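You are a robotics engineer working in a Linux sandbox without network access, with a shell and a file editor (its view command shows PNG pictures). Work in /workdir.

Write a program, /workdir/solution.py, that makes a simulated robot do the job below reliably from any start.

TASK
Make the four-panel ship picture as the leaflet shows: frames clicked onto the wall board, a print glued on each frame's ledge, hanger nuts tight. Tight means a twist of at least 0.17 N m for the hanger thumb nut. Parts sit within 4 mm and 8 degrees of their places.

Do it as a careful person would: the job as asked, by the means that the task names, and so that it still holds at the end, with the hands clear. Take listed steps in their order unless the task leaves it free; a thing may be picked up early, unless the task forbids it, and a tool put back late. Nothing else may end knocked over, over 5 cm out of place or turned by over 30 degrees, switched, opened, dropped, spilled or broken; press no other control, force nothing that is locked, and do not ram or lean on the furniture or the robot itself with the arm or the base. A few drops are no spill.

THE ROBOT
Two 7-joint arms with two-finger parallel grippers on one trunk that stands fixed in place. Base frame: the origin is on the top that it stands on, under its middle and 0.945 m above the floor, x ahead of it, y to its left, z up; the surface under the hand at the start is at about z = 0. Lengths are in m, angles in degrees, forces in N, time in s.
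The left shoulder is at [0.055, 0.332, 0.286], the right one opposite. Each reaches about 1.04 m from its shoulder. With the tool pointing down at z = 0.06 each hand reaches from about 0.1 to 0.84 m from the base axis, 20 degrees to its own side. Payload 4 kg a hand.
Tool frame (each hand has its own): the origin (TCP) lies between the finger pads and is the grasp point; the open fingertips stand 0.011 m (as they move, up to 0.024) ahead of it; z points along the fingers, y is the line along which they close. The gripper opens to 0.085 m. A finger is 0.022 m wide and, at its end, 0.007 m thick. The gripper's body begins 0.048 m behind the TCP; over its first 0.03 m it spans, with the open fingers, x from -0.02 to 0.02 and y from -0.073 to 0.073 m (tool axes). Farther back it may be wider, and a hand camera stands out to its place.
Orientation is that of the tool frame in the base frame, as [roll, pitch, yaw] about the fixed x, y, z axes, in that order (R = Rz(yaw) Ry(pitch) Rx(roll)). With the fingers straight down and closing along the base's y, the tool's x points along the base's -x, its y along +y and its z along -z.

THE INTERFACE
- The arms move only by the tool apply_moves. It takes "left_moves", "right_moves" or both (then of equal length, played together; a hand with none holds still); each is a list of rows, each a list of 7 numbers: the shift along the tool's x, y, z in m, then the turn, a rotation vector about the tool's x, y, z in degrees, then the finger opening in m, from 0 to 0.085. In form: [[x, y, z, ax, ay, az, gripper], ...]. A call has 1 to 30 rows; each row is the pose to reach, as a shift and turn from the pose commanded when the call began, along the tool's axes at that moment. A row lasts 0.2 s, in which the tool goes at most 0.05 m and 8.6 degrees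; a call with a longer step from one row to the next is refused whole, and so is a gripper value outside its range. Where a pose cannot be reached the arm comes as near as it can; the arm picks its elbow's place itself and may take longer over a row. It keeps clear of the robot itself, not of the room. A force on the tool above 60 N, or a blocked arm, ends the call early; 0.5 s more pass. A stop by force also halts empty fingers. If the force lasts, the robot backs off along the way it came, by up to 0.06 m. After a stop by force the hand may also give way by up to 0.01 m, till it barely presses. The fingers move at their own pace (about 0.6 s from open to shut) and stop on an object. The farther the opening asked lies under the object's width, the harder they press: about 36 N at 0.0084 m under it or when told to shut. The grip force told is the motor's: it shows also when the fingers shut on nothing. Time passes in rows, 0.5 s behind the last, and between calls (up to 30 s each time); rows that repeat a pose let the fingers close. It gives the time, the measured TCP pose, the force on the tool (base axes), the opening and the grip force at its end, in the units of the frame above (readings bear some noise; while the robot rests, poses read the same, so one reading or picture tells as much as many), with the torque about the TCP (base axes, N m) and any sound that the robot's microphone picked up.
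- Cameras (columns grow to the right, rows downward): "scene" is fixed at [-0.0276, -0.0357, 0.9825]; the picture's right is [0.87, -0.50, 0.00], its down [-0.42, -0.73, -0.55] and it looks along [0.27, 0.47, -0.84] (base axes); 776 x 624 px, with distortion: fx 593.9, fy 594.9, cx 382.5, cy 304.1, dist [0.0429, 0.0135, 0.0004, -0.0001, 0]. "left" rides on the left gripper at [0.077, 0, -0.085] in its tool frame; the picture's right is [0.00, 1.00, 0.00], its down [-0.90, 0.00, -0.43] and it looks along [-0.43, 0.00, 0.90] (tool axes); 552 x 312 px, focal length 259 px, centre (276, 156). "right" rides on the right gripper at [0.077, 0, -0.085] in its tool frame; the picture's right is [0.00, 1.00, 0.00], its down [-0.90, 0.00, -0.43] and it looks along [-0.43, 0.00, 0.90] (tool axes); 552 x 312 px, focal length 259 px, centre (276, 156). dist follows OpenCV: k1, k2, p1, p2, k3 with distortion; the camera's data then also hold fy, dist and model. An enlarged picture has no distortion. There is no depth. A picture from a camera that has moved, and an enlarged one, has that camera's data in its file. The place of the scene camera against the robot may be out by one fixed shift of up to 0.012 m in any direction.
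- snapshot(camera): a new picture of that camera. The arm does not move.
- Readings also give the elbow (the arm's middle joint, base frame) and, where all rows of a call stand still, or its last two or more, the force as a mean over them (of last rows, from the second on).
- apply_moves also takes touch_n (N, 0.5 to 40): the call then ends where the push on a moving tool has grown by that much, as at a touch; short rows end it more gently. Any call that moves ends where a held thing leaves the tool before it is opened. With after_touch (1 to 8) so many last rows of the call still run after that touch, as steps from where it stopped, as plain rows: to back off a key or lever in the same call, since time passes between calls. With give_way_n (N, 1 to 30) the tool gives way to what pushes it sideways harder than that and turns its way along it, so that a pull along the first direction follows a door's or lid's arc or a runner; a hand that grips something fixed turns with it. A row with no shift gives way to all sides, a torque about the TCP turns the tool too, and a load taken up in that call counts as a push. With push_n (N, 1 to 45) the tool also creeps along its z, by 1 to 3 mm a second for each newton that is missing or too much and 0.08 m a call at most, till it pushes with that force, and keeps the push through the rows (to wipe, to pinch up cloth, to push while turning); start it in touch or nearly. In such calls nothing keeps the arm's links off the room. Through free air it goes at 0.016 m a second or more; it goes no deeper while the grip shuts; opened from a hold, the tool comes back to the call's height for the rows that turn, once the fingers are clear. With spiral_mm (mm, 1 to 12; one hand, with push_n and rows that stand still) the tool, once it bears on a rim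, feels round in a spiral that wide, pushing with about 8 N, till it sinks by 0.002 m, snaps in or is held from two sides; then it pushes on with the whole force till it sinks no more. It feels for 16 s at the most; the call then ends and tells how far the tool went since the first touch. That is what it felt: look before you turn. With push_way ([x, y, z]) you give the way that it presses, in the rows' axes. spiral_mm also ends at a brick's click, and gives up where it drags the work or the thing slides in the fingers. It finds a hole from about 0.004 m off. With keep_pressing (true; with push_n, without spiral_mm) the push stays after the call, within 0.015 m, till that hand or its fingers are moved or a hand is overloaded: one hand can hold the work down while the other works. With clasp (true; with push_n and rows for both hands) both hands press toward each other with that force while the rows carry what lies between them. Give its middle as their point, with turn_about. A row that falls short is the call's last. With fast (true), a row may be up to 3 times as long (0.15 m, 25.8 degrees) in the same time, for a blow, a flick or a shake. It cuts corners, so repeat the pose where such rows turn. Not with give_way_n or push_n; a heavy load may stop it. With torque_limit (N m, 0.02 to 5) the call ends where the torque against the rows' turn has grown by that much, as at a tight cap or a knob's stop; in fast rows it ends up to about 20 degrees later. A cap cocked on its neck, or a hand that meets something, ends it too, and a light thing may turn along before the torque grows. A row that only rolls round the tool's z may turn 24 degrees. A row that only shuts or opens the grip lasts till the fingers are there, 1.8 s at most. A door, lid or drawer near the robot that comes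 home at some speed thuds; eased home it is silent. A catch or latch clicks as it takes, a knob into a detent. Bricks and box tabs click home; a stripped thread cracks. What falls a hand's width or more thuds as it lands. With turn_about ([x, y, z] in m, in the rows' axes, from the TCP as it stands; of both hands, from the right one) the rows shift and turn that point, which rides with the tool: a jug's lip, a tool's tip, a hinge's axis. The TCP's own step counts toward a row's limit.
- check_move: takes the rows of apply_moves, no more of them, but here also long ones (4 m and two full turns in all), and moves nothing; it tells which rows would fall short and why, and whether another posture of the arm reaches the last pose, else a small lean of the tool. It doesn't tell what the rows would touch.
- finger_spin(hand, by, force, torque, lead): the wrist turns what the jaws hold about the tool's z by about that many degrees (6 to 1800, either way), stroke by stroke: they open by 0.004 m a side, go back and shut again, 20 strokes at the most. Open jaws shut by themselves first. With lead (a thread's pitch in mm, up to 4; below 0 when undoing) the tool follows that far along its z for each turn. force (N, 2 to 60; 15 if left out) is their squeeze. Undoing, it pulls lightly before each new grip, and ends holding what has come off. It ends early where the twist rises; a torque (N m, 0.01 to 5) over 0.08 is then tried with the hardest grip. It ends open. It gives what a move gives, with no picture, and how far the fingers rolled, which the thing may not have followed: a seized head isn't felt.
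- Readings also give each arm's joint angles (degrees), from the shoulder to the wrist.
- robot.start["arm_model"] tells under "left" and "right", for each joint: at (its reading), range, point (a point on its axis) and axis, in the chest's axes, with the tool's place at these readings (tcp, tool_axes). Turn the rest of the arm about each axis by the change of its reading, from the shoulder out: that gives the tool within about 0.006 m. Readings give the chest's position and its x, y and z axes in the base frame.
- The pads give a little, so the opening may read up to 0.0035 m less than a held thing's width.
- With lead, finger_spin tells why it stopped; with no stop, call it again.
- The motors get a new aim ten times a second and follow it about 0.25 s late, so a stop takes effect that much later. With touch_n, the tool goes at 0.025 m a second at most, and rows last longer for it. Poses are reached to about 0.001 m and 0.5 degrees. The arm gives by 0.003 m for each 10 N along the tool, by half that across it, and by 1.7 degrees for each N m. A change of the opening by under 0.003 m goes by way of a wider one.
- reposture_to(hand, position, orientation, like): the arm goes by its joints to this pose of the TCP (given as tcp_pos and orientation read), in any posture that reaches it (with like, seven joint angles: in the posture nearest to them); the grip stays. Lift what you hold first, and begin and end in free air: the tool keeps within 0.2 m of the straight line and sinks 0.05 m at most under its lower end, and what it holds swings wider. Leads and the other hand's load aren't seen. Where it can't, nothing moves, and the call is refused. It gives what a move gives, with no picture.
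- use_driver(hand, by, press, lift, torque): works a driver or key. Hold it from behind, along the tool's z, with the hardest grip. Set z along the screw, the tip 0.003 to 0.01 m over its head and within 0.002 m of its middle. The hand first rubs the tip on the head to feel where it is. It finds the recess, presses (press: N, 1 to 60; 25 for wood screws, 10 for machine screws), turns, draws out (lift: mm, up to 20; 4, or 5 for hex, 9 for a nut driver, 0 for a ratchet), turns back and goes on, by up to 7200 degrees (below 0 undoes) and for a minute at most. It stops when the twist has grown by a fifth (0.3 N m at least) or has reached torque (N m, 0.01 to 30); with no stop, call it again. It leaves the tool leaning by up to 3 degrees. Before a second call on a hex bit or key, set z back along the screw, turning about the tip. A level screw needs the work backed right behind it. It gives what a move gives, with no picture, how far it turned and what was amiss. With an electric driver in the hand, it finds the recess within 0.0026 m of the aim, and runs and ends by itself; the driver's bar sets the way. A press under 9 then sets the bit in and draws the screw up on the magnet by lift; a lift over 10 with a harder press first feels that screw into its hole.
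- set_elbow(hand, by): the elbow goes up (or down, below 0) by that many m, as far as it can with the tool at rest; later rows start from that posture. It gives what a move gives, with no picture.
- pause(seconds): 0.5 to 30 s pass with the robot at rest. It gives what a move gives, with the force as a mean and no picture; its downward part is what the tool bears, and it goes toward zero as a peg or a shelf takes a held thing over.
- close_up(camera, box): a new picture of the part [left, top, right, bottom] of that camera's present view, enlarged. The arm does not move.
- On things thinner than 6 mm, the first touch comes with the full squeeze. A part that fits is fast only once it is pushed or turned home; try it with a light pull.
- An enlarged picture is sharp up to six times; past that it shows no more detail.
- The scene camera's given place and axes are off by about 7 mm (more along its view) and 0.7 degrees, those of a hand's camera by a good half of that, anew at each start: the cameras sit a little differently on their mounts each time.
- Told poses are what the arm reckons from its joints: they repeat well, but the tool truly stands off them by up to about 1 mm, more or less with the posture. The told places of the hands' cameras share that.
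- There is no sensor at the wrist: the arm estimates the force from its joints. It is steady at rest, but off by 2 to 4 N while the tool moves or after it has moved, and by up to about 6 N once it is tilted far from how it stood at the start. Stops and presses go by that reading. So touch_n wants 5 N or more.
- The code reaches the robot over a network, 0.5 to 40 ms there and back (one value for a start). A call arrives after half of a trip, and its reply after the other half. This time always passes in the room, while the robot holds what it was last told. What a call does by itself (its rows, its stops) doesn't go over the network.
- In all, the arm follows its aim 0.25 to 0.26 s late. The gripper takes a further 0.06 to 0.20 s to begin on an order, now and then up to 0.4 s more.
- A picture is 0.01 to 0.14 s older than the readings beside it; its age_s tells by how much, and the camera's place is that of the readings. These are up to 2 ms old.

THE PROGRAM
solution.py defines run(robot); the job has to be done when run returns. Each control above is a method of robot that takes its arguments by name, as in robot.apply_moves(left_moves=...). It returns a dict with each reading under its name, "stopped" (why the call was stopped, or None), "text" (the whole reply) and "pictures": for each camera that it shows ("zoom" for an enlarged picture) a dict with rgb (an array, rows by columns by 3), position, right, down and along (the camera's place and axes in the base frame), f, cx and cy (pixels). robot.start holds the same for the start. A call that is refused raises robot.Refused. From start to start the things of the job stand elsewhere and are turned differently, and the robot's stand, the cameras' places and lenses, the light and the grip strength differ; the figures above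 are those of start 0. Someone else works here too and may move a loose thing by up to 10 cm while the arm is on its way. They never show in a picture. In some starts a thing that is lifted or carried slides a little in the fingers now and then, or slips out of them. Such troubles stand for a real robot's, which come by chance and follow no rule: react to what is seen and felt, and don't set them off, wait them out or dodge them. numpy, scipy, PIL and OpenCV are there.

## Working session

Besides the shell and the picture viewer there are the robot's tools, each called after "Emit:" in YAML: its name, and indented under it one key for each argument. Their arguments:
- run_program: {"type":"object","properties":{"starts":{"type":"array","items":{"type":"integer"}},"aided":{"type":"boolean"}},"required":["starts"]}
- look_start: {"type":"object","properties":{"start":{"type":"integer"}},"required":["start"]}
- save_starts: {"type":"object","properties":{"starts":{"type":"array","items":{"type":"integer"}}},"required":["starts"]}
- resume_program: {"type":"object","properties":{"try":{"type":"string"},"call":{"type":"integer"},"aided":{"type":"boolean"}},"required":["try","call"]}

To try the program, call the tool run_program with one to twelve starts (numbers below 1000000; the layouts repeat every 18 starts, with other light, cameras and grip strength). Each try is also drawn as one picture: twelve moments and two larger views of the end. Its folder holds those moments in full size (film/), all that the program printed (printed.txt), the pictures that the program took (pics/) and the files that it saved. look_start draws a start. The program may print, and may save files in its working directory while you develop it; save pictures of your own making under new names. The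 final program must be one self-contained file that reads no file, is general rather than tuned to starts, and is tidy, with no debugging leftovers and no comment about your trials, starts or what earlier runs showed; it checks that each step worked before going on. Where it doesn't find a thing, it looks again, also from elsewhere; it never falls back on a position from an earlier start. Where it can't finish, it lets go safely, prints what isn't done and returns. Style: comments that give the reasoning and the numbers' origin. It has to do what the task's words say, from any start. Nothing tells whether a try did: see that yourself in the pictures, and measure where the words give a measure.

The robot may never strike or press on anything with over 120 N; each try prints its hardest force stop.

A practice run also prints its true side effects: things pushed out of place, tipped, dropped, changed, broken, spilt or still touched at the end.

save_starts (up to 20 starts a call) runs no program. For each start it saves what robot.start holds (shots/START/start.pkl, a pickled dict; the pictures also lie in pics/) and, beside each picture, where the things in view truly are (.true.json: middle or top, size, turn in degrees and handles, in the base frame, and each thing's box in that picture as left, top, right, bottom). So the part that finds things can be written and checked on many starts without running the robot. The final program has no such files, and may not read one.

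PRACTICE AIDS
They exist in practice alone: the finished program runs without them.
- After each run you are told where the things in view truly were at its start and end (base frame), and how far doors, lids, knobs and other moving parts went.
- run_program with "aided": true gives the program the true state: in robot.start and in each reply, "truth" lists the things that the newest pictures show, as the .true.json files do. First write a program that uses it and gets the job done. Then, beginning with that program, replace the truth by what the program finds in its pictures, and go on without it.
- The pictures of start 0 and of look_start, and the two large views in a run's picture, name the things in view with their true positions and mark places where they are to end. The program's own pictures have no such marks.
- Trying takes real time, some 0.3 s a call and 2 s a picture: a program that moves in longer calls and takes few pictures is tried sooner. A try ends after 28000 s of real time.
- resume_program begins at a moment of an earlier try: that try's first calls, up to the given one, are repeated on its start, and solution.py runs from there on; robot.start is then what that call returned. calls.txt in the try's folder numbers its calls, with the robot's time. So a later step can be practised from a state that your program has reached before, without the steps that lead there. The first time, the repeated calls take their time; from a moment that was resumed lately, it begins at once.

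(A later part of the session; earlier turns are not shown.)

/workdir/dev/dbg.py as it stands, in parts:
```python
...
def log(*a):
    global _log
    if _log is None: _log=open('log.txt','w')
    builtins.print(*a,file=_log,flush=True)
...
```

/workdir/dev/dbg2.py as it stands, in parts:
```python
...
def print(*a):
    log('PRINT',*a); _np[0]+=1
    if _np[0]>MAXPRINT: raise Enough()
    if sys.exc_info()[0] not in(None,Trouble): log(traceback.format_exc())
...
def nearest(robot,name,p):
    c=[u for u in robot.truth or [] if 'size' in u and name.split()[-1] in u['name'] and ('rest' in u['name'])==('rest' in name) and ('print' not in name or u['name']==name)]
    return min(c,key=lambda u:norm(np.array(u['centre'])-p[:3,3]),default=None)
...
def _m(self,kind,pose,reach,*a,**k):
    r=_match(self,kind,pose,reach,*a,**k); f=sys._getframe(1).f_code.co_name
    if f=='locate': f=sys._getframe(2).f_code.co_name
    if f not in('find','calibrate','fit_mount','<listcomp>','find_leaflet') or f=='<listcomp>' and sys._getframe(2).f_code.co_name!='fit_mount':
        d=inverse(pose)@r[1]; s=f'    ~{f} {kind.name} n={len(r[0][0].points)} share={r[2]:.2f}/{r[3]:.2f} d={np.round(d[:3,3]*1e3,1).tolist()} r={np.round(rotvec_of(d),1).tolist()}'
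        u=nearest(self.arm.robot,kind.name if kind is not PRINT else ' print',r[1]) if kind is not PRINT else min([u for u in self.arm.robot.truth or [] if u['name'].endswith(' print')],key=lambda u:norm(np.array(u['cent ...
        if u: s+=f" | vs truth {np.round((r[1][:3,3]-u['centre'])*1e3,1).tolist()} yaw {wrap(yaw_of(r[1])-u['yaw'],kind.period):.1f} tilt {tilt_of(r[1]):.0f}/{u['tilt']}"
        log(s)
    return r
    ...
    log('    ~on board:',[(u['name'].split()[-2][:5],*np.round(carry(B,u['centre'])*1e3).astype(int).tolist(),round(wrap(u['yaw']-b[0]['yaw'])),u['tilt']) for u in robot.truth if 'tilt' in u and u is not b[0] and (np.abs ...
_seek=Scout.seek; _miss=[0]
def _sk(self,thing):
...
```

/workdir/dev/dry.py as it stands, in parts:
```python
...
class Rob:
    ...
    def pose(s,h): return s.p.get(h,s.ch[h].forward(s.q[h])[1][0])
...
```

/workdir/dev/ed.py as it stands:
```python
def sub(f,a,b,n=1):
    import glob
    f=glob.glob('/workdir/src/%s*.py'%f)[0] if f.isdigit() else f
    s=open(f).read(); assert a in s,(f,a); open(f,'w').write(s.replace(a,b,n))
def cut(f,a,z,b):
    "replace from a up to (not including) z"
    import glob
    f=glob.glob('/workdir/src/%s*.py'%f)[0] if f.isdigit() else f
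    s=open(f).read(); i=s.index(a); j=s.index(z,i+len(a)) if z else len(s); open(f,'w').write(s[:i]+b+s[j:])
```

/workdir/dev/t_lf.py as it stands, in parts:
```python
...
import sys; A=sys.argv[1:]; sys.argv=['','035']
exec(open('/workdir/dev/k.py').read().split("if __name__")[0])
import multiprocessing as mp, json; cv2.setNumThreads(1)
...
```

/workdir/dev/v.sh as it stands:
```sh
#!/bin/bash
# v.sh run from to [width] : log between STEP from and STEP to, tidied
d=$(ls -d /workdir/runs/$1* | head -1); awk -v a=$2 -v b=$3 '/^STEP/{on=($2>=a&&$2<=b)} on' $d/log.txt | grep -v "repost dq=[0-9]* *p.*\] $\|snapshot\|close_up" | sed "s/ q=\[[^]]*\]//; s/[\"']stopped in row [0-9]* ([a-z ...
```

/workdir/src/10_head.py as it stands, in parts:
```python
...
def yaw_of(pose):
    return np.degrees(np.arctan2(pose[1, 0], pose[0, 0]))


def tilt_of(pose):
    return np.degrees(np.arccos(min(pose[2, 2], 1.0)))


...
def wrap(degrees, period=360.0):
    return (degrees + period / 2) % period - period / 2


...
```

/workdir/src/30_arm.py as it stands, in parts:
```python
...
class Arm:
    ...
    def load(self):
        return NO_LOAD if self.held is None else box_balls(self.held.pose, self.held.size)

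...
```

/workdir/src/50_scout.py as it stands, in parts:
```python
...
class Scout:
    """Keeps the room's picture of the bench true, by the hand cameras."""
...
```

```bash
cd /workdir; dev/v.sh 037_start132 11 11 190 | tail -12;  dev/v.sh 037_start122 7 11 190 | grep -a "STEP\|see_b\|board_from\|see_load\|true_up\|~fit\|TOUCH\|pick" | uniq
```

```text
  #358 l t=684 1r[0,0,0,0,0,0,54.0]  p=[333.8,71.5,32.2] f=[-0.7,0.3,0.7] w=58.0 gf=10.4 tz=0.15 
  #359 l t=685 3r[-12.5,0,-58.7,0,0,0,54.0]  p=[333.8,71.8,92.3] f=[0.2,1.0,-1.3] w=58.0 gf=10.2 tz=0.06 
    ~board_from board n=256 share=0.93/0.73 d=[-0.2,-0.2,0.0] r=[0,0,0.3] | vs truth [-0.4,1.0,-8.0] yaw 0.4 tilt 0/0
    ~see_load print n=102 share=0.81/0.70 d=[-0.1,0.4,-0.3] r=[-0.5,-0.2,0.0] | vs truth [0.3,-0.8,-0.6] yaw 0.3 tilt 1/1
    ~see_load print n=102 share=0.81/0.70 d=[-0.1,0.4,-0.3] r=[-0.5,-0.2,0.0] | vs truth [0.3,-0.8,-0.6] yaw 0.3 tilt 1/1
    ~see_load print n=102 share=0.81/0.70 d=[-0.1,0.4,-0.3] r=[-0.5,-0.2,0.0] | vs truth [0.3,-0.8,-0.6] yaw 0.3 tilt 1/1
  #365 l t=697 11r[8.6,-1.0,39.4,0,0,-0.1,54.0] T6 p=[133.7,565.2,65.2] f=[0.7,0,1.2] w=58.0 gf=10.5 tz=0.29 
    ~true_up ([0.3,-0.1,0.1],[0.1,-0.1,0.2]) -> ([0.3,-0.1,0.1],[0.1,-0.1,0.2])
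  #366 l t=698 4r[2.9,0,13.7,0,0,0,54.0] T6 p=[133.8,565.8,57.3] f=[0.8,-0.8,1.1] w=58.0 gf=9.6 tz=0.2 [TOUCH
  #367 l t=700 1r[0,0,0,0,0,0,63.0]  p=[133.8,565.7,57.3] f=[0.6,-1.2,0.1] w=63.2 gf=0.0 tz=0.2 
  #368 l t=701 3r[0,0,-80.0,0,0,0,63.0]  p=[133.2,581.7,136.1] f=[-0.5,0.3,-0.7] w=63.2 gf=0.1 tz=0.07 
    ~fit print n=106 share=0.96/0.84 d=[0.1,-0.5,0.2] r=[-0.2,-1.3,-0.2] | vs truth [-1.0,1.1,-0.2] yaw 0.5 tilt 2/2
STEP 7 lay the rock print call 267 t 527
    ~see_board board n=651 share=0.85/0.60 d=[-0.9,0,0.0] r=[0,0,1.3] | vs truth [-0.1,1.0,-8.0] yaw 1.8 tilt 0/0
    ~fit print n=106 share=1.00/0.81 d=[1.2,1.8,1.0] r=[-0.5,0.4,0.2] | vs truth [0,0.8,0.5] yaw 1.8 tilt 1/0
    ~fit print n=106 share=0.70/0.48 d=[0,4.3,0.7] r=[0.8,0.2,-0.0] | vs truth [2.4,2.3,-7.8] yaw 1.6 tilt 1/0
    ~fit print n=106 share=0.76/0.51 d=[0.5,5.1,-2.5] r=[-2.3,0.3,0.2] | vs truth [3.3,1.9,-7.0] yaw 1.8 tilt 2/0
    ~fit print n=103 share=0.58/0.41 d=[-1.4,-4.0,0.0] r=[-0.9,0.2,0.1] | vs truth [-6.3,2.7,17.5] yaw 1.7 tilt 1/0
    ~fit print n=106 share=0.99/0.77 d=[0.9,-0.2,1.6] r=[-0.7,-0.4,0.2] | vs truth [0.5,1.0,1.1] yaw 1.8 tilt 1/0
    ~fit print n=106 share=0.68/0.47 d=[2.3,3.9,-0.1] r=[-2.8,-0.5,-0.1] | vs truth [4.7,0.2,-8.6] yaw 1.6 tilt 3/0
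    ~fit print n=106 share=0.41/0.30 d=[0.8,1.3,-0.5] r=[-0.1,-0.3,0.0] | vs truth [2.0,1.4,-5.0] yaw 1.6 tilt 0/0
    ~fit print n=104 share=0.56/0.41 d=[3.3,-5.4,-0.1] r=[-1.5,0.6,0.3] | vs truth [-4.7,-2.0,17.4] yaw 1.9 tilt 2/0
    ~fit print n=106 share=0.51/0.35 d=[0,-0.5,-1.3] r=[0,0.5,1.4] | vs truth [-0.4,0.5,-1.8] yaw 1.8 tilt 0/0
    ~fit print n=106 share=0.68/0.45 d=[1.3,3.0,0.4] r=[-2.5,0.5,1.0] | vs truth [3.2,-0.6,-8.1] yaw 1.4 tilt 3/0
    ~fit print n=106 share=0.62/0.44 d=[0.6,1.9,0.6] r=[-3.6,-0.7,0.9] | vs truth [2.1,0,-3.9] yaw 1.2 tilt 4/0
    ~fit print n=97 share=0.58/0.44 d=[2.8,-6.8,0.3] r=[0,0.4,1.4] | vs truth [-6.8,-2.7,17.8] yaw 1.8 tilt 0/0
    ~fit print n=106 share=0.60/0.44 d=[-2.6,-3.7,7.3] r=[-1.0,-6.4,0.4] | vs truth [-0.7,0.3,-0.9] yaw 1.8 tilt 4/0
    ~fit print n=106 share=0.76/0.58 d=[-1.6,-4.0,2.6] r=[6.4,-4.1,0.6] | vs truth [-0.7,0.4,-0.5] yaw 1.8 tilt 4/0
    ~fit print n=106 share=0.97/0.74 d=[-1.3,-4.3,2.1] r=[9.8,-0.2,0.5] | vs truth [-0.9,0.4,0.2] yaw 1.8 tilt 1/0
    ~fit print n=106 share=0.75/0.52 d=[-0.6,-3.0,4.9] r=[4.6,2.9,0.9] | vs truth [0.7,0.5,2.3] yaw 2.4 tilt 5/0
    ~fit print n=106 share=0.81/0.59 d=[0.3,-3.6,10.7] r=[1.0,4.0,0.4] | vs truth [-0.4,0.7,2.2] yaw 1.8 tilt 6/0
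    ~fit print n=106 share=1.00/0.76 d=[-0.7,-3.5,5.0] r=[-6.2,7.9,0.3] | vs truth [-1.0,0.4,0.8] yaw 1.7 tilt 0/0
    ~fit print n=106 share=0.77/0.57 d=[-1.2,-5.3,4.8] r=[-3.4,-1.0,-0.5] | vs truth [-3.1,0.1,1.2] yaw 0.6 tilt 7/0
    ~fit print n=106 share=0.97/0.75 d=[-1.6,-3.4,3.5] r=[-7.8,-5.0,0.3] | vs truth [-0.9,0.4,0.3] yaw 1.7 tilt 1/0
    ~fit print n=143 share=0.58/0.43 d=[-0.2,-1.0,-3.9] r=[-0.8,0.5,0.4] | vs truth [1.8,0.4,5.7] yaw 1.8 tilt 10/0
    ~fit print n=106 share=0.74/0.55 d=[1.1,-1.5,-15.1] r=[6.3,-3.6,0.7] | vs truth [-0.6,0.4,-0.5] yaw 1.8 tilt 4/0
    ~fit print n=106 share=0.97/0.74 d=[-0.7,-0.7,-15.5] r=[9.8,-0.3,0.5] | vs truth [-0.9,0.4,0.2] yaw 1.8 tilt 1/0
    ~fit print n=106 share=0.78/0.55 d=[-2.4,-0.7,-13.2] r=[6.2,4.1,0.6] | vs truth [0,0.5,2.0] yaw 2.1 tilt 3/0
    ~fit print n=106 share=0.83/0.58 d=[-2.5,-2.8,-6.2] r=[0.9,1.6,0.4] | vs truth [-0.3,0.8,3.0] yaw 1.8 tilt 8/0
    ~fit print n=106 share=0.83/0.59 d=[-2.8,-4.1,-11.1] r=[-6.3,1.0,0.8] | vs truth [-0.3,0.7,2.5] yaw 1.8 tilt 7/0
    ~fit print n=106 share=0.76/0.55 d=[-1.3,-7.5,-14.0] r=[-5.1,-0.9,-0.2] | vs truth [-2.4,0.3,0.3] yaw 0.9 tilt 5/0
    ~fit print n=106 share=0.66/0.44 d=[0.7,-4.2,-5.6] r=[-1.3,-4.5,-0.1] | vs truth [-0.8,-0.7,9.1] yaw 1.1 tilt 7/0
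    ~fit print n=143 share=0.56/0.37 d=[-4.2,-1.0,9.5] r=[-2.2,-3.2,0.0] | vs truth [1.7,-0.3,8.7] yaw 1.8 tilt 19/0
    ~fit print n=143 share=0.40/0.22 d=[-1.6,1.7,7.3] r=[2.0,-5.8,0.6] | vs truth [6.2,-0.5,15.6] yaw 1.2 tilt 16/0
    ~fit print n=119 share=0.68/0.51 d=[0.5,3.2,3.2] r=[0.7,1.6,2.9] | vs truth [6.9,-0.6,12.8] yaw 3.1 tilt 22/0
    ~fit print n=106 share=0.56/0.37 d=[-1.2,2.8,-0.8] r=[2.9,1.8,4.0] | vs truth [5.1,0.7,8.8] yaw 6.9 tilt 19/0
    ~fit print n=143 share=0.56/0.38 d=[0.9,-1.0,8.3] r=[2.1,5.0,0.1] | vs truth [2.2,1.7,6.4] yaw 1.8 tilt 17/0
    ~fit print n=143 share=0.71/0.52 d=[1.9,-6.1,8.3] r=[-1.2,1.7,-3.4] | vs truth [-5.2,-0.7,15.5] yaw -3.7 tilt 20/0
    ~fit print n=106 share=0.52/0.30 d=[0.3,-4.5,1.4] r=[-1.4,-0.2,-2.8] | vs truth [-2.0,-1.0,10.6] yaw -1.7 tilt 21/0
    ~fit print n=143 share=0.44/0.24 d=[0.1,-4.8,2.1] r=[-0.9,1.3,0.0] | vs truth [-2.4,-1.2,11.1] yaw 3.9 tilt 22/0
    ~fit print n=143 share=0.21/0.09 d=[0.7,-1.0,-2.9] r=[-2.9,-7.4,-0.1] | vs truth [1.6,0.1,13.4] yaw 1.6 tilt 15/0
    ~fit print n=143 share=0.35/0.21 d=[3.7,6.6,-8.2] r=[1.4,-5.3,0.4] | vs truth [6.7,-0.7,16.5] yaw 0.9 tilt 17/0
    ~fit print n=112 share=0.71/0.52 d=[2.2,9.1,-5.1] r=[0.6,1.5,2.9] | vs truth [8.9,-1.5,20.8] yaw 3.2 tilt 22/0
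    ~fit print n=143 share=0.62/0.43 d=[-3.6,8.6,-12.5] r=[2.9,-0.5,3.9] | vs truth [6.7,0.6,13.7] yaw 7.5 tilt 20/0
    ~fit print n=142 share=0.45/0.29 d=[-2.6,-1.4,-1.6] r=[3.0,1.3,-0.3] | vs truth [0.9,1.4,13.9] yaw 1.5 tilt 21/0
    ~fit print n=142 share=0.45/0.31 d=[-2.0,-5.5,-7.4] r=[0.2,2.9,-3.9] | vs truth [-1.2,-0.8,18.0] yaw -3.9 tilt 20/0
    ~fit print n=106 share=0.62/0.38 d=[1.4,-12.7,-7.2] r=[-0.2,3.4,-3.0] | vs truth [-6.7,-2.6,17.7] yaw -0.5 tilt 22/0
    ~fit print n=126 share=0.46/0.27 d=[3.3,-4.2,-5.6] r=[0.2,0.2,0.4] | vs truth [0.2,-2.0,21.4] yaw 3.9 tilt 22/0
    ~fit print n=106 share=0.99/0.76 d=[0,0.1,-0.4] r=[-0.4,0.7,0.1] | vs truth [-0.9,0.4,0.4] yaw 1.8 tilt 1/0
    ~fit print n=143 share=0.96/0.73 d=[-1.2,0.8,0.6] r=[-1.1,0,-0.1] | vs truth [-0.3,1.7,1.4] yaw 1.6 tilt 1/0
    ~fit print n=106 share=0.99/0.76 d=[0.3,-0.4,0.1] r=[0.2,0.5,0.0] | vs truth [-0.9,0.4,0.4] yaw 1.8 tilt 1/0
    ~fit print n=143 share=0.96/0.73 d=[-0.9,0.3,1.0] r=[-0.5,-0.2,-0.2] | vs truth [-0.3,1.7,1.4] yaw 1.6 tilt 1/0
    ~fit print n=106 share=1.00/0.76 d=[0.3,-0.4,0.1] r=[0.2,0.3,0.0] | vs truth [-0.9,0.4,0.4] yaw 1.8 tilt 1/0
    ~fit print n=143 share=0.99/0.75 d=[-0.5,0.3,0.2] r=[-0.2,-0.1,-0.1] | vs truth [-0.3,1.3,0.5] yaw 1.7 tilt 1/0
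    ~fit print n=106 share=0.99/0.76 d=[0,0,0.0] r=[-0.1,-0.4,0.0] | vs truth [-0.9,0.4,0.3] yaw 1.8 tilt 1/0
    ~fit print n=143 share=0.95/0.73 d=[-1.3,0.7,1.0] r=[-0.9,-1.2,-0.2] | vs truth [-0.3,1.7,1.4] yaw 1.6 tilt 1/0
    ~fit print n=106 share=0.99/0.76 d=[0.3,-0.4,0.1] r=[0.2,0.4,0.0] | vs truth [-0.9,0.4,0.4] yaw 1.8 tilt 1/0
    ~fit print n=143 share=0.95/0.73 d=[-0.9,0.3,1.0] r=[-0.5,-0.3,-0.2] | vs truth [-0.3,1.7,1.3] yaw 1.6 tilt 1/0
    ~fit print n=106 share=1.00/0.76 d=[0.3,-0.4,0.1] r=[0.2,0.3,0.0] | vs truth [-0.9,0.4,0.4] yaw 1.8 tilt 1/0
    ~fit print n=143 share=0.99/0.75 d=[-0.5,0.3,0.2] r=[-0.2,0,-0.1] | vs truth [-0.3,1.3,0.5] yaw 1.7 tilt 1/0
    ~fit print n=106 share=0.99/0.76 d=[0,0,0.2] r=[0,0.2,-0.0] | vs truth [-0.9,0.4,0.4] yaw 1.8 tilt 1/0
    ~fit print n=143 share=0.95/0.73 d=[-1.2,0.7,1.1] r=[-0.7,-0.5,-0.2] | vs truth [-0.3,1.7,1.4] yaw 1.6 tilt 1/0
    ~fit print n=106 share=0.99/0.76 d=[0.3,-0.4,0.1] r=[0.2,0.5,0.0] | vs truth [-0.9,0.4,0.4] yaw 1.8 tilt 1/0
    ~fit print n=143 share=0.96/0.73 d=[-0.9,0.3,1.0] r=[-0.5,-0.2,-0.2] | vs truth [-0.3,1.7,1.4] yaw 1.6 tilt 1/0
    ~fit print n=106 share=1.00/0.76 d=[0.3,-0.4,0.1] r=[0.2,0.3,0.0] | vs truth [-0.9,0.4,0.4] yaw 1.8 tilt 1/0
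    ~fit print n=143 share=0.99/0.75 d=[-0.5,0.3,0.2] r=[-0.3,-0.1,-0.1] | vs truth [-0.3,1.3,0.5] yaw 1.7 tilt 1/0
    ~fit print n=106 share=0.99/0.76 d=[0,0,0.2] r=[0,0.1,-0.0] | vs truth [-0.9,0.4,0.4] yaw 1.8 tilt 1/0
    ~fit print n=143 share=0.97/0.74 d=[-1.2,0.7,1.1] r=[-0.7,-0.6,-0.2] | vs truth [-0.3,1.7,1.4] yaw 1.6 tilt 1/0
    ~fit print n=106 share=0.99/0.76 d=[0.3,-0.4,0.1] r=[0.2,0.5,0.0] | vs truth [-0.9,0.4,0.4] yaw 1.8 tilt 1/0
    ~fit print n=143 share=0.95/0.73 d=[-0.9,0.3,1.0] r=[-0.5,-0.2,-0.2] | vs truth [-0.3,1.7,1.4] yaw 1.6 tilt 1/0
    ~fit print n=106 share=1.00/0.76 d=[0.3,-0.4,0.1] r=[0.2,0.3,0.0] | vs truth [-0.9,0.4,0.4] yaw 1.8 tilt 1/0
    ~fit print n=143 share=0.99/0.75 d=[-0.5,0.3,0.2] r=[-0.2,0,-0.1] | vs truth [-0.3,1.3,0.5] yaw 1.7 tilt 1/0
    ~fit print n=106 share=0.83/0.59 d=[0,-0.1,-0.4] r=[0.0,1.3,-0.0] | vs truth [-0.4,0.6,2.2] yaw 1.8 tilt 5/0
    ~fit print n=143 share=0.62/0.45 d=[1.5,4.9,-8.2] r=[-2.1,4.0,-0.6] | vs truth [4.8,-1.3,-5.4] yaw 1.1 tilt 3/0
    ~fit print n=106 share=0.84/0.62 d=[0.4,-2.2,0.9] r=[0.9,3.7,-0.0] | vs truth [-0.7,0.5,1.2] yaw 1.8 tilt 3/0
    ~fit print n=143 share=0.43/0.33 d=[2.0,-2.6,-2.4] r=[3.4,-2.3,0.6] | vs truth [-0.9,-1.5,-2.0] yaw 2.4 tilt 9/0
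    ~fit print n=106 share=0.87/0.63 d=[0,-0.3,-0.2] r=[0.2,1.0,-0.0] | vs truth [-0.7,0.6,0.8] yaw 1.8 tilt 4/0
    ~fit print n=143 share=0.75/0.54 d=[-0.4,0,0.1] r=[0.6,2.0,0.2] | vs truth [-0.5,1.0,1.1] yaw 2.0 tilt 3/0
    ~fit print n=106 share=0.35/0.23 d=[0.4,-0.4,-2.0] r=[0.7,-0.1,1.5] | vs truth [-0.4,0.9,-2.5] yaw 1.7 tilt 1/0
    ~fit print n=106 share=0.79/0.55 d=[1.9,3.0,-1.3] r=[-1.1,0.7,1.4] | vs truth [3.2,-0.4,-9.8] yaw 1.6 tilt 1/0
    ~fit print n=106 share=0.61/0.43 d=[1.2,1.3,-1.7] r=[-0.2,0.2,1.4] | vs truth [1.4,0.2,-6.2] yaw 1.7 tilt 0/0
    ~fit print n=95 share=0.57/0.45 d=[-2.2,-6.8,0.6] r=[-0.8,0.5,1.4] | vs truth [-7.1,3.0,18.1] yaw 1.6 tilt 1/0
    ~fit print n=106 share=0.52/0.39 d=[-2.9,-3.3,7.6] r=[-1.0,-4.7,0.1] | vs truth [-0.4,0.8,-0.5] yaw 1.8 tilt 5/0
    ~fit print n=106 share=0.53/0.35 d=[-2.3,-1.5,12.6] r=[1.8,-5.8,0.6] | vs truth [2.9,0.2,9.1] yaw 2.4 tilt 5/0
    ~fit print n=106 share=0.41/0.27 d=[-1.6,-3.2,0.1] r=[9.6,0.2,0.4] | vs truth [-0.3,0.9,-2.0] yaw 1.9 tilt 1/0
    ~fit print n=106 share=0.75/0.49 d=[-0.9,-3.0,4.8] r=[4.8,3.3,0.7] | vs truth [0.6,0.9,2.2] yaw 2.4 tilt 4/0
    ~fit print n=106 share=0.41/0.26 d=[-0.6,-3.6,7.6] r=[1.7,3.8,-0.0] | vs truth [-0.4,1.1,-1.0] yaw 1.6 tilt 6/0
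    ~fit print n=106 share=0.67/0.45 d=[-0.9,-1.2,10.7] r=[-2.8,-0.6,0.7] | vs truth [0.5,1.8,6.6] yaw 1.8 tilt 9/0
    ~fit print n=106 share=0.77/0.59 d=[-1.3,-4.1,3.1] r=[-7.1,4.1,0.4] | vs truth [-1.7,0.6,-0.3] yaw 2.4 tilt 4/0
    ~fit print n=106 share=0.75/0.60 d=[-1.6,-3.9,2.6] r=[-5.9,-3.1,0.4] | vs truth [-1.3,0.6,-0.5] yaw 2.2 tilt 4/0
    ~fit print n=106 share=0.32/0.14 d=[-0.9,-1.7,-0.5] r=[-0.1,-4.8,0.2] | vs truth [1.0,0.6,9.2] yaw 1.8 tilt 5/0
    ~fit print n=106 share=0.51/0.33 d=[0.4,1.0,-5.1] r=[1.7,-5.8,0.7] | vs truth [2.9,0.2,9.1] yaw 2.4 tilt 5/0
    ~fit print n=106 share=0.62/0.44 d=[0,3.1,-5.1] r=[1.4,1.6,1.4] | vs truth [4.7,0.1,9.8] yaw 2.6 tilt 9/0
    ~fit print n=106 share=0.56/0.38 d=[-1.1,1.9,-5.3] r=[1.4,2.0,1.4] | vs truth [3.6,0.5,9.6] yaw 3.2 tilt 8/0
    ~fit print n=106 share=0.40/0.29 d=[-2.2,-1.3,-1.9] r=[1.6,-2.1,-0.1] | vs truth [1.2,1.5,7.4] yaw 1.6 tilt 12/0
    ~fit print n=106 share=0.57/0.38 d=[-1.7,-3.2,-6.0] r=[-1.1,1.4,-0.9] | vs truth [0,0.4,7.8] yaw 0.4 tilt 8/0
    ~fit print n=106 share=0.76/0.54 d=[-0.8,-4.3,-8.0] r=[-3.8,-2.4,-0.7] | vs truth [-0.4,0.2,6.7] yaw 0.5 tilt 7/0
    ~fit print n=106 share=0.59/0.42 d=[0.4,-3.9,-6.0] r=[-2.0,-2.4,-0.5] | vs truth [-0.5,-0.1,8.7] yaw 1.3 tilt 7/0
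    ~fit print n=143 share=0.48/0.35 d=[-4.8,-1.1,10.6] r=[-2.1,-3.1,-0.2] | vs truth [1.4,0,10.1] yaw 1.8 tilt 19/0
    ~fit print n=143 share=0.46/0.26 d=[-0.5,2.0,-0.7] r=[2.7,-2.8,-0.1] | vs truth [4.5,0.7,7.7] yaw 0.1 tilt 18/0
    ~fit print n=122 share=0.54/0.37 d=[-3.7,3.5,5.4] r=[0.1,0.5,-3.6] | vs truth [7.5,3.9,14.9] yaw -2.3 tilt 22/0
    ~fit print n=143 share=0.60/0.33 d=[-2.2,3.6,6.3] r=[0.5,1.5,-0.2] | vs truth [7.5,3.8,14.9] yaw 3.0 tilt 21/0
    ~fit print n=143 share=0.51/0.39 d=[0.8,-0.8,8.6] r=[2.2,5.1,-0.1] | vs truth [2.3,2.1,6.8] yaw 1.8 tilt 17/0
    ~fit print n=143 share=0.50/0.30 d=[-3.0,-4.6,-6.1] r=[-0.1,1.6,0.2] | vs truth [-0.3,0.4,1.1] yaw 0.1 tilt 21/0
    ~fit print n=83 share=0.68/0.49 d=[-3.3,10.0,-2.3] r=[-2.4,-1.0,2.9] | vs truth [12.4,4.1,12.5] yaw 3.6 tilt 20/0
    ~fit print n=143 share=0.39/0.23 d=[-0.3,-4.8,2.6] r=[-1.2,-0.8,-0.2] | vs truth [-2.7,-0.9,11.7] yaw 3.3 tilt 21/0
    ~fit print n=142 share=0.22/0.07 d=[0.3,-1.1,-2.9] r=[-0.6,-7.1,0.5] | vs truth [1.5,0.6,13.6] yaw 2.3 tilt 15/0
    ~fit print n=143 share=0.37/0.24 d=[4.1,6.5,-11.7] r=[4.7,-6.1,0.5] | vs truth [5.7,0,13.1] yaw 1.3 tilt 14/0
    ~fit print n=112 share=0.65/0.50 d=[2.0,9.5,-5.1] r=[0.4,0.4,2.8] | vs truth [9.2,-1.0,20.7] yaw 3.7 tilt 22/0
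    ~fit print n=143 share=0.55/0.33 d=[-6.2,9.3,-9.8] r=[0.7,1.8,-0.2] | vs truth [7.7,3.9,15.4] yaw 3.0 tilt 20/0
    ~fit print n=140 share=0.52/0.35 d=[-3.0,-0.1,-1.9] r=[2.6,1.7,-0.4] | vs truth [2.1,1.9,13.6] yaw 1.6 tilt 20/0
    ~fit print n=132 share=0.44/0.25 d=[-6.0,-4.1,-7.5] r=[-0.2,3.4,0.2] | vs truth [-0.1,3.2,17.0] yaw 0.5 tilt 19/0
    ~fit print n=100 share=0.63/0.45 d=[-4.0,-12.7,-8.6] r=[-1.2,1.2,2.9] | vs truth [-6.7,2.8,16.2] yaw 4.4 tilt 21/0
    ~fit print n=106 share=0.52/0.36 d=[3.7,-9.1,-9.9] r=[-1.8,-4.4,-0.3] | vs truth [-3.4,-1.4,16.0] yaw 2.2 tilt 18/0
    ~fit print n=106 share=0.37/0.27 d=[-0.1,0.4,-0.6] r=[-1.5,-0.1,-0.4] | vs truth [-1.0,0.8,-1.1] yaw 1.8 tilt 3/0
    ~fit print n=159 share=0.79/0.62 d=[-1.6,0.8,2.3] r=[-2.5,-0.3,-0.3] | vs truth [-0.8,2.1,1.9] yaw 1.9 tilt 3/0
    ~fit print n=106 share=0.81/0.64 d=[0.3,-0.5,-0.3] r=[0.6,-0.5,-0.1] | vs truth [-0.9,0.8,-0.5] yaw 1.8 tilt 2/0
    ~fit print n=159 share=0.92/0.74 d=[-0.8,0,0.4] r=[0.1,-2.1,0.2] | vs truth [-0.5,1.9,0.3] yaw 2.1 tilt 0/0
    ~fit print n=106 share=0.93/0.72 d=[0.3,-0.4,0.1] r=[0.5,0.4,-0.1] | vs truth [-0.9,0.8,0.0] yaw 1.8 tilt 1/0
    ~fit print n=159 share=0.93/0.75 d=[-0.5,0.2,0.0] r=[0.3,-0.2,0.3] | vs truth [-0.4,1.7,-0.0] yaw 2.2 tilt 0/0
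    ~fit print n=106 share=0.30/0.21 d=[-0.1,0.7,-1.2] r=[-2.2,0.7,-0.6] | vs truth [-1.0,0.8,-1.5] yaw 1.8 tilt 4/0
    ~fit print n=143 share=0.72/0.55 d=[-0.6,1.6,-3.2] r=[-0.2,-2.7,-0.0] | vs truth [-0.1,1.6,-3.5] yaw 2.2 tilt 3/0
    ~fit print n=106 share=0.91/0.71 d=[0.6,-0.2,1.4] r=[-1.3,0.9,-0.0] | vs truth [-0.9,0.8,-0.1] yaw 1.8 tilt 1/0
    ~fit print n=159 share=0.92/0.74 d=[-0.4,0.2,1.8] r=[-1.6,-0.2,0.4] | vs truth [-0.6,1.8,0.2] yaw 2.2 tilt 0/0
    ~fit print n=106 share=0.93/0.73 d=[0.3,-0.4,0.0] r=[0.5,0.4,-0.0] | vs truth [-0.9,0.8,0.1] yaw 1.8 tilt 1/0
    ~fit print n=159 share=0.94/0.75 d=[-0.6,0.2,0.0] r=[0.2,-0.2,0.3] | vs truth [-0.5,1.8,0.1] yaw 2.2 tilt 0/0
    ~fit print n=106 share=0.93/0.73 d=[-1.8,-4.2,9.8] r=[1.1,0.5,0.2] | vs truth [-0.9,0.8,0.1] yaw 1.8 tilt 1/0
    ~fit print n=159 share=0.88/0.71 d=[-2.5,-2.5,9.4] r=[0.2,-0.6,0.2] | vs truth [0.7,1.7,-0.3] yaw 1.8 tilt 1/0
    ~fit print n=106 share=0.93/0.73 d=[0.3,-0.7,-0.2] r=[0.7,0.8,-0.0] | vs truth [-0.9,0.8,0.1] yaw 1.8 tilt 1/0
    ~fit print n=159 share=0.88/0.72 d=[-0.4,1.0,-0.5] r=[-0.3,-0.4,-0.0] | vs truth [0.7,1.7,-0.3] yaw 1.8 tilt 1/0
    ~fit print n=106 share=0.95/0.74 d=[0.3,-0.7,0.0] r=[0.7,0.5,-0.0] | vs truth [-0.9,0.8,0.2] yaw 1.8 tilt 1/0
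    ~fit print n=159 share=0.92/0.74 d=[-0.6,-0.2,0.0] r=[0.4,-0.1,0.3] | vs truth [-0.5,1.8,0.2] yaw 2.2 tilt 0/0
    ~fit print n=106 share=0.75/0.54 d=[-1.5,-1.5,-8.4] r=[-3.8,2.6,0.7] | vs truth [-1.0,1.2,-1.8] yaw 1.5 tilt 3/0
    ~fit print n=134 share=0.71/0.54 d=[-2.4,-0.2,-7.9] r=[-3.1,-1.6,3.0] | vs truth [0.1,2.2,-1.2] yaw 3.4 tilt 6/0
    ~fit print n=106 share=0.93/0.73 d=[0.2,-0.7,2.0] r=[-0.2,1.7,-0.0] | vs truth [-0.9,0.8,0.0] yaw 1.8 tilt 1/0
    ~fit print n=159 share=0.92/0.74 d=[-0.7,-0.2,2.2] r=[-0.5,0.8,0.4] | vs truth [-0.5,1.8,0.2] yaw 2.2 tilt 0/0
    ~fit print n=106 share=0.95/0.74 d=[0.3,-0.3,-0.0] r=[0.5,0.4,-0.0] | vs truth [-0.9,0.8,0.2] yaw 1.8 tilt 1/0
    ~fit print n=159 share=0.93/0.75 d=[-0.6,0.2,0.0] r=[0.2,-0.2,0.3] | vs truth [-0.5,1.8,0.2] yaw 2.2 tilt 0/0
    ~fit print n=103 share=0.66/0.50 d=[-0.8,1.3,-9.3] r=[1.0,1.2,-0.1] | vs truth [6.8,0,11.6] yaw 3.1 tilt 21/0
    ~fit print n=159 share=0.56/0.36 d=[-5.5,-6.0,0.0] r=[0.8,-2.1,-2.0] | vs truth [3.0,3.5,23.2] yaw 2.5 tilt 21/0
    ~fit print n=105 share=0.61/0.47 d=[0.5,0.1,-4.1] r=[2.5,1.4,-0.1] | vs truth [5.7,0.3,8.8] yaw 3.1 tilt 18/0
    ~fit print n=159 share=0.39/0.21 d=[-2.0,-2.5,2.0] r=[0.2,1.8,0.4] | vs truth [5.1,2.3,15.5] yaw 3.4 tilt 20/0
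    ~fit print n=103 share=0.64/0.49 d=[0.6,0,-0.1] r=[-0.3,0.4,-0.1] | vs truth [6.5,-0.1,11.7] yaw 3.0 tilt 20/0
    ~fit print n=159 share=0.37/0.22 d=[-0.7,-0.6,0.0] r=[-0.3,0.1,-0.0] | vs truth [5.9,1.1,12.1] yaw 3.2 tilt 20/0
    ~pick rock print at [0.415,-0.172,0.02] right cost 17 tilt 0 final True
    ~board_from board n=299 share=0.66/0.34 d=[-0.3,-0.8,0.0] r=[0,0,0.1] | vs truth [-0.9,1.2,-8.0] yaw 1.8 tilt 0/0
    ~see_load print n=65 share=1.00/0.85 d=[0.1,-1.9,0.6] r=[-0.5,-0.3,0.0] | vs truth [1.2,3.2,1.8] yaw 1.4 tilt 1/1
    ~true_up ([0,0.4,0.1],[0.0,-0.1,0.2]) -> ([0.0,0.4,0.1],[0.0,-0.1,0.2])
  #298 r t=586 4r[0,0,14.0,0,0,0,54.0] T6 p=[279.3,328.8,55.6] f=[-0.1,-0.4,0.7] w=58.4 gf=13.9 tz=0.0 ['head pan,tilt: [20.8,61.7]',TOUCH
    ~fit print n=106 share=0.85/0.76 d=[0,0.3,-1.2] r=[-0.1,-1.1,-0.2] | vs truth [2.1,1.4,-1.0] yaw 1.8 tilt 3/2
STEP 8 press the rock print call 302 t 0
  #305 r t=594 5r[-3.7,0,17.6,0,0,0,36.0] T6 p=[305.0,330.4,63.1] f=[-1.5,-1.4,1.0] w=36.3 gf=0.6 tz=0.01 ['head pan,tilt: [20.8,61.7]',TOUCH
STEP 9 lay the bow print call 307 t 598
    ~see_board board n=679 share=0.85/0.57 d=[-1.5,1.0,0.0] r=[0,0,0.2] | vs truth [0.9,2.5,-8.0] yaw 2.0 tilt 0/0
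    ~pick bow print at [0.252,-0.183,0.02] right cost 14 tilt 12 final True
    ~board_from board n=226 share=0.82/0.55 d=[0.7,1.2,0.0] r=[0,0,-0.1] | vs truth [2.1,1.8,-8.0] yaw 1.8 tilt 0/0
    ~see_load print n=53 share=0.97/0.77 d=[0.2,-0.8,1.0] r=[-0.2,0.5,-0.2] | vs truth [1.6,2.3,0.9] yaw 1.5 tilt 3/2
    ~true_up ([0,-0.4,-0.0],[-0.1,0.1,0.2]) -> ([0.0,-0.4,-0.0],[-0.1,0.1,0.2])
  #324 r t=621 4r[-2.9,0,13.7,0,0,0,54.0] T6 p=[308.1,240.7,57.5] f=[-1.5,-1.2,0.6] w=58.4 gf=15.0 tz=0.01 ['head pan,tilt: [20.8,61.7]',TOUCH
    ~fit print n=106 share=0.70/0.59 d=[0.1,1.0,-1.9] r=[-0.9,1.2,0.1] | vs truth [1.9,1.0,-1.8] yaw 2.0 tilt 5/5
STEP 10 press the bow print call 328 t 0
  #331 r t=628 5r[0,0,18.0,0,0,0,36.0] T6 p=[305.7,243.5,63.3] f=[0.9,-1.6,0.7] w=36.3 gf=0.1 tz=0.1 ['head pan,tilt: [20.8,61.7]',TOUCH
    ~see_board board n=855 share=0.86/0.59 d=[0.3,-0.2,0.0] r=[0,0,-0.0] | vs truth [0.7,2.2,-8.0] yaw 2.0 tilt 0/0
    ~fit print n=98 share=0.98/0.87 d=[0.1,0,0.9] r=[-1.3,1.1,0.1] | vs truth [0.9,0.7,2.1] yaw 2.0 tilt 4/5
  #339 r t=637 5r[0,0,18.0,0,0,0,36.0] T6 p=[305.2,243.3,63.3] f=[-0.2,-1.8,-0.5] w=36.3 gf=0.1 tz=0.15 ['head pan,tilt: [20.8,61.7]',TOUCH
  #346 r t=646 5r[0,0,18.0,0,0,0,36.0] T6 p=[305.4,243.6,59.1] f=[-0.9,-1.4,0.1] w=36.3 gf=0.2 tz=-0.16 ['head pan,tilt: [20.8,61.7]',TOUCH
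STEP 11 lay the stern print call 348 t 650
    ~see_board board n=836 share=0.86/0.58 d=[0.3,0.1,0.0] r=[0,0,-0.0] | vs truth [0.8,2.0,-8.0] yaw 2.0 tilt 0/0
    ~pick stern print at [0.421,-0.261,0.02] right cost 11 tilt 0 final True
    ~board_from board n=183 share=0.84/0.65 d=[-1.0,-2.5,0.0] r=[0,0,0.0] | vs truth [-1.7,3.0,-8.0] yaw 2.0 tilt 0/0
    ~see_load print n=77 share=0.96/0.79 d=[0.3,0.4,0.6] r=[-0.2,0.2,-0.1] | vs truth [-0.9,-1.5,1.6] yaw 1.4 tilt 1/2
    ~true_up ([0.1,-0.1,-0.1],[0.1,0.2,-0.3]) -> ([0.1,-0.1,-0.1],[0.1,0.2,-0.3])
  #366 r t=675 4r[0,0,14.0,0,0,0,54.0] T6 p=[305.1,157.1,55.8] f=[0.2,-1.2,1.4] w=58.0 gf=11.9 tz=0.15 ['head pan,tilt: [20.8,61.7]',TOUCH
    ~fit print n=106 share=0.97/0.84 d=[0.1,-1.0,0.2] r=[1.3,0.2,-0.0] | vs truth [-1.5,0.8,0.3] yaw 2.1 tilt 1/0
```

```bash
cd /workdir; grep -a -A9 "#292 " runs/037_start122/log.txt | sed "s/ q=\[.*//" | cut -c1-200; python3 - <<'EOF'
import pickle,numpy as np,glob
from scipy.spatial.transform import Rotation as R
for d in sorted(glob.glob('/workdir/runs/037*')):
    last={}
    for f in sorted(glob.glob(d+'/k????_v.pkl')):
        k=pickle.load(open(f,'rb')); last[k['side']]=k['mount']
    print(d[-8:],{s:(np.round(m[:3,3]*1e3,1).tolist(),np.round(R.from_matrix(m[:3,:3]).as_rotvec(degrees=True),2).tolist()) for s,m in last.items()})
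EOF
```

```text
  #292 r t=574 apply_ 3r[0.0, 0.0, -60.0, -0.0, -0.0, -0.0, 54.0]  p=[392.5, -172.2, 90.9] f=[0.7, -1.0, -2.9] w=58.4 gf=14.6 tz=0.03
  #293 r t=578 repost dq=1  p=[160.8, -107.8, 312.2] f=[1.6, 0.3, -2.3] w=58.4 gf=14.5 tz=0.3
  #294 r t=582 repost dq=1  p=[278.0, 331.0, 103.9] f=[0.6, -0.1, -0.6] w=58.4 gf=13.9 tz=0.15
  #295 snapshot right
    ~board_from board n=299 share=0.66/0.34 d=[-0.3, -0.8, 0.0] r=[0.0, 0.0, 0.1] | vs truth [-0.9, 1.2, -8.0] yaw 1.8 tilt 0/0
  #296 close_up right
    ~see_load print n=65 share=1.00/0.85 d=[0.1, -1.9, 0.6] r=[-0.5, -0.3, 0.0] | vs truth [1.2, 3.2, 1.8] yaw 1.4 tilt 1/1
    ~see_load print n=65 share=1.00/0.85 d=[0.1, -1.9, 0.6] r=[-0.5, -0.3, 0.0] | vs truth [1.2, 3.2, 1.8] yaw 1.4 tilt 1/1
    ~see_load print n=65 share=1.00/0.85 d=[0.1, -1.9, 0.6] r=[-0.5, -0.3, 0.0] | vs truth [1.2, 3.2, 1.8] yaw 1.4 tilt 1/1
  #297 r t=585 apply_ 11r[-1.2, -1.5, 40.3, -0.0, 0.0, -0.5, 54.0] {'touch_n': 6} p=[279.1, 329.7, 63.7] f=[0.8, -0.3, -0.3] w=58.4 gf=14.0 tz=0.0
start113 {'left': ([-0.2, 2.7, -5.7], [-0.26, -0.1, -0.16]), 'right': ([-1.9, -2.8, -6.8], [0.2, 0.15, 0.09])}
start122 {'right': ([-2.3, -1.4, 2.7], [0.87, 0.59, -1.4]), 'left': ([-4.1, 0.5, -0.9], [-0.03, -0.1, -0.01])}
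start127 {'left': ([1.5, 4.7, -4.2], [-0.17, 0.39, -0.25]), 'right': ([0.5, -5.1, -4.3], [-0.27, -0.15, 0.48])}
start128 {'left': ([-3.6, -1.9, -1.6], [0.3, -0.07, 0.05]), 'right': ([-1.7, -0.3, -5.9], [-0.52, 0.12, 0.54])}
start129 {'left': ([-0.5, 1.8, 2.6], [0.23, -0.27, 0.35]), 'right': ([-3.3, 0.1, -3.7], [0.43, 0.65, 0.84])}
start130 {'left': ([3.0, 2.8, -6.3], [-0.04, 0.25, -0.05]), 'right': ([1.6, -0.3, -6.7], [0.02, 0.87, -0.1])}
start132 {'left': ([-4.9, -1.4, 4.2], [-0.3, -0.18, -0.07]), 'right': ([-1.9, 3.0, -5.9], [-0.26, 0.05, 1.35])}
start133 {'left': ([-3.3, -0.9, 1.2], [0.14, -0.21, 0.09]), 'right': ([-0.2, 3.8, 1.0], [0.03, -0.33, -0.19])}
start134 {'left': ([-0.4, 4.9, 0.1], [0.32, -0.11, -0.13]), 'right': ([-4.6, -0.9, -7.3], [-0.19, 0.23, -0.28])}
start135 {'left': ([1.5, 1.0, 0.8], [-0.3, -0.38, 0.51]), 'right': ([-3.0, 1.2, 4.4], [-0.2, 0.17, -0.11])}
start137 {'left': ([1.3, -2.4, -9.6], [-0.11, 0.15, 0.16]), 'right': ([-4.1, -4.4, -7.0], [0.25, 0.23, -0.18])}
start138 {'right': ([-4.2, -3.3, 5.0], [-0.16, 0.2, -0.24]), 'left': ([1.4, 4.3, 1.9], [0.1, -0.55, 0.53])}
```

```bash
cd /workdir
python3 - <<'EOF'
import sys; sys.path.insert(0,'/workdir/dev')
from ed import *
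sub('/workdir/dev/dbg2.py',"if f not in('find','calibrate','fit_mount','<listcomp>','find_leaflet') or","if f not in('find','calibrate','fit_mount','<listcomp>','find_leaflet','fit') or")
sub('/workdir/dev/dbg2.py',"_seek=Scout.seek;","""_ins=Scout.inspect
def _i(self,thing):
    p=thing.pose; r=_ins(self,thing); rb=self.room.arms[0].robot; s=f'    ~inspect {thing.name} from {np.round(p[:3,3]*1e3).astype(int).tolist()} {r}'
    u=nearest(rb,thing.name,thing.pose)
    if u: s+=f" | vs truth {np.round((thing.pose[:3,3]-u['centre'])*1e3,1).tolist()} yaw {wrap(yaw_of(thing.pose)-u['yaw'],thing.kind.period):.1f} tilt {tilt_of(thing.pose):.0f}/{u['tilt']}"
    log(s); return r
Scout.inspect=_i
_seek=Scout.seek;""")
EOF
cat > dev/l.sh <<'EOF'
#!/bin/bash
# l.sh run from to [width]: log between call numbers, terse
d=$(ls -d /workdir/runs/$1* | head -1); awk -v a=$2 -v b=$3 '/^  #/{n=substr($1,2)+0} n>=a&&n<=b' $d/log.txt | grep -av "snapshot\|close_up\|~fit" | sed "s/ q=\[[^]]*\]//; s/'head pan,tilt: \[[^]]*\]',* *//; s/ \[\]$//; s/[\"']stopped in row [0-9]* ([a-z]* hand): the force on the tool changed by as much.*/TOUCH/; s/stopped in row/row/; s/apply_ //; s/-0\.0,/0,/g; s/ 0\.0,/ 0,/g; s/\[0\.0,/[0,/; s/{'touch_n': \([0-9]*\)}/T\1/; s/'push_way': \[[^]]*\]//; s/ tz=[-0-9.]*//; s/; the commanded pose.*//; s/, /,/g" | grep -av "repost dq=[0-9]* *p=.*gf=[0-9.]* *$" | uniq | cut -c1-${4:-170}
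EOF
chmod +x dev/l.sh; for s in 127 134; do grep -a -B3 "nozzle missed" runs/037_start$s/log.txt | grep -a "#" | sed -n '1p;4p' | cut -c1-12; done; n=$(grep -a -B1 "nozzle missed" runs/037_start127/log.txt | head -1 | sed 's/ *#\([0-9]*\).*/\1/'); dev/l.sh 037_start127 $((n-12)) $n; n=$(grep -a -B1 "nozzle missed" runs/037_start134/log.txt | head -1 | sed 's/ *#\([0-9]*\).*/\1/'); dev/l.sh 037_start134 $((n-12)) $n
```

```text
  #214 l t=4
  #284 l t=5
  #201 l t=4
  #275 l t=5
    ~board_from board n=673 share=0.81/0.50 d=[0.5,0.5,0.0] r=[0,0,-0.1] | vs truth [-0.7,-1.6,-8.0] yaw -0.0 tilt 0/0
  #206 l t=430 3r[59.2,26.6,27.2,0,0,0.1,32.5]  p=[370.1,387.1,158.3] f=[-1.9,-0.3,-0.1] w=37.7 gf=11.6 
  #207 l t=432 8r[0,0,30.0,0,0,0,32.5] T5 p=[365.5,386.7,136.9] f=[-1.6,0,0.4] w=37.7 gf=11.6 [TOUCH
  #208 l t=434 1r[0.1,0.3,-21.4,0.3,-0.1,0.2,32.5]  p=[371.3,386.7,157.6] f=[-1.0,0.5,0.3] w=37.7 gf=11.0 
  #209 l t=435 2r[0,-53.0,0,0,0,0,32.5]  p=[370.8,439.8,157.6] f=[-1.1,0.2,1.6] w=37.7 gf=11.5 
  #210 l t=437 8r[0,0,30.0,0,0,0,32.5] T5 p=[365.1,439.9,136.2] f=[0.8,0.2,2.5] w=37.7 gf=11.2 [TOUCH
  #211 l t=438 1r[-0.7,0.3,-22.0,-0.3,0.1,-0.2,32.5]  p=[370.0,439.3,158.4] f=[1.0,0.5,-0.2] w=37.7 gf=10.8 
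  #212 l t=439 3r[-43.5,53.0,11.6,0,0,0,32.5]  p=[326.1,385.4,158.0] f=[-0.8,-1.1,0.4] w=37.7 gf=11.4 
  #213 l t=441 8r[0,0,30.0,0,0,0,32.5] T5 p=[320.3,385.2,136.1] f=[-1.3,-0.8,0.0] w=37.7 gf=11.6 [TOUCH
  #214 l t=442 1r[0.1,-0.5,-22.2,0.1,-0.1,-0.3,32.5]  p=[325.7,385.6,158.0] f=[-0.1,-1.1,-0.9] w=37.7 gf=11.4 
  #215 l t=443 2r[0,-53.0,0,0,0,0,32.5]  p=[324.3,439.1,156.9] f=[-0.3,0.1,1.5] w=37.7 gf=10.6 
  #216 l t=445 8r[0,0,30.0,0,0,0,32.5] T5 p=[317.4,438.6,129.6] f=[-1.2,-0.3,2.6] w=37.7 gf=10.8 
PRINT glue the ledges: the nozzle missed the ledge
  #191 l t=392 8r[0,0,30.0,0,0,0,32.5] T5 p=[324.5,431.1,135.6] f=[-1.3,-0.6,-2.1] w=38.1 gf=19.0 [TOUCH
  #192 l t=392 1r[0.1,0.2,-23.0,-0.2,-0.1,-0.3,32.5]  p=[330.2,430.3,158.5] f=[-1.1,-0.2,-2.2] w=38.1 gf=18.7 
  #193 l t=393 2r[-43.5,0,11.6,0,0,0,32.5]  p=[285.2,430.6,159.0] f=[-1.3,0.2,-3.0] w=38.1 gf=19.1 
  #194 l t=396 8r[0,0,30.0,0,0,0,32.5] T5 p=[278.8,430.5,132.0] f=[-0.4,0.3,-2.0] w=37.6 gf=18.7 [TOUCH
  #195 l t=396 1r[-0.3,-0.3,-26.6,0.3,0.2,0.2,32.5]  p=[284.8,431.2,158.0] f=[-1.6,-2.6,-2.6] w=37.6 gf=18.6 
  #196 l t=397 2r[0,53.0,0,0,0,0,32.5]  p=[284.2,377.9,158.6] f=[-0.9,-1.0,0.3] w=37.6 gf=18.6 
  #197 l t=400 8r[0,0,30.0,0,0,0,32.5] T5 p=[277.8,377.9,131.1] f=[-1.3,-2.1,-1.9] w=37.6 gf=18.4 [TOUCH
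  #198 l t=400 1r[0.3,-0.2,-27.7,-0.2,0.1,-0.2,32.5]  p=[284.5,377.9,158.6] f=[-0.6,-1.2,-1.0] w=37.6 gf=18.8 
  #199 l t=402 3r[-43.5,-53.0,11.6,0,0,0,32.5]  p=[239.3,431.1,158.5] f=[-0.1,-1.0,-1.3] w=37.6 gf=19.1 
  #200 l t=404 8r[0,0,30.0,0,0,0,32.5] T5 p=[234.0,431.5,134.8] f=[-1.2,-0.7,-2.2] w=37.6 gf=19.0 [TOUCH
  #201 l t=405 1r[0.3,0.3,-23.9,0,0,0.3,32.5]  p=[240.6,430.2,158.6] f=[-1.6,0.2,-2.6] w=37.6 gf=18.7 
  #202 l t=406 2r[0,53.0,0,0,0,0,32.5]  p=[239.9,377.4,158.3] f=[-1.1,-0.7,-2.7] w=37.6 gf=18.6 
  #203 l t=408 8r[0,0,30.0,0,0,0,32.5] T5 p=[231.7,377.7,129.2] f=[-1.0,-0.9,-3.4] w=37.6 gf=18.8 
PRINT glue the ledges: the nozzle missed the ledge
```

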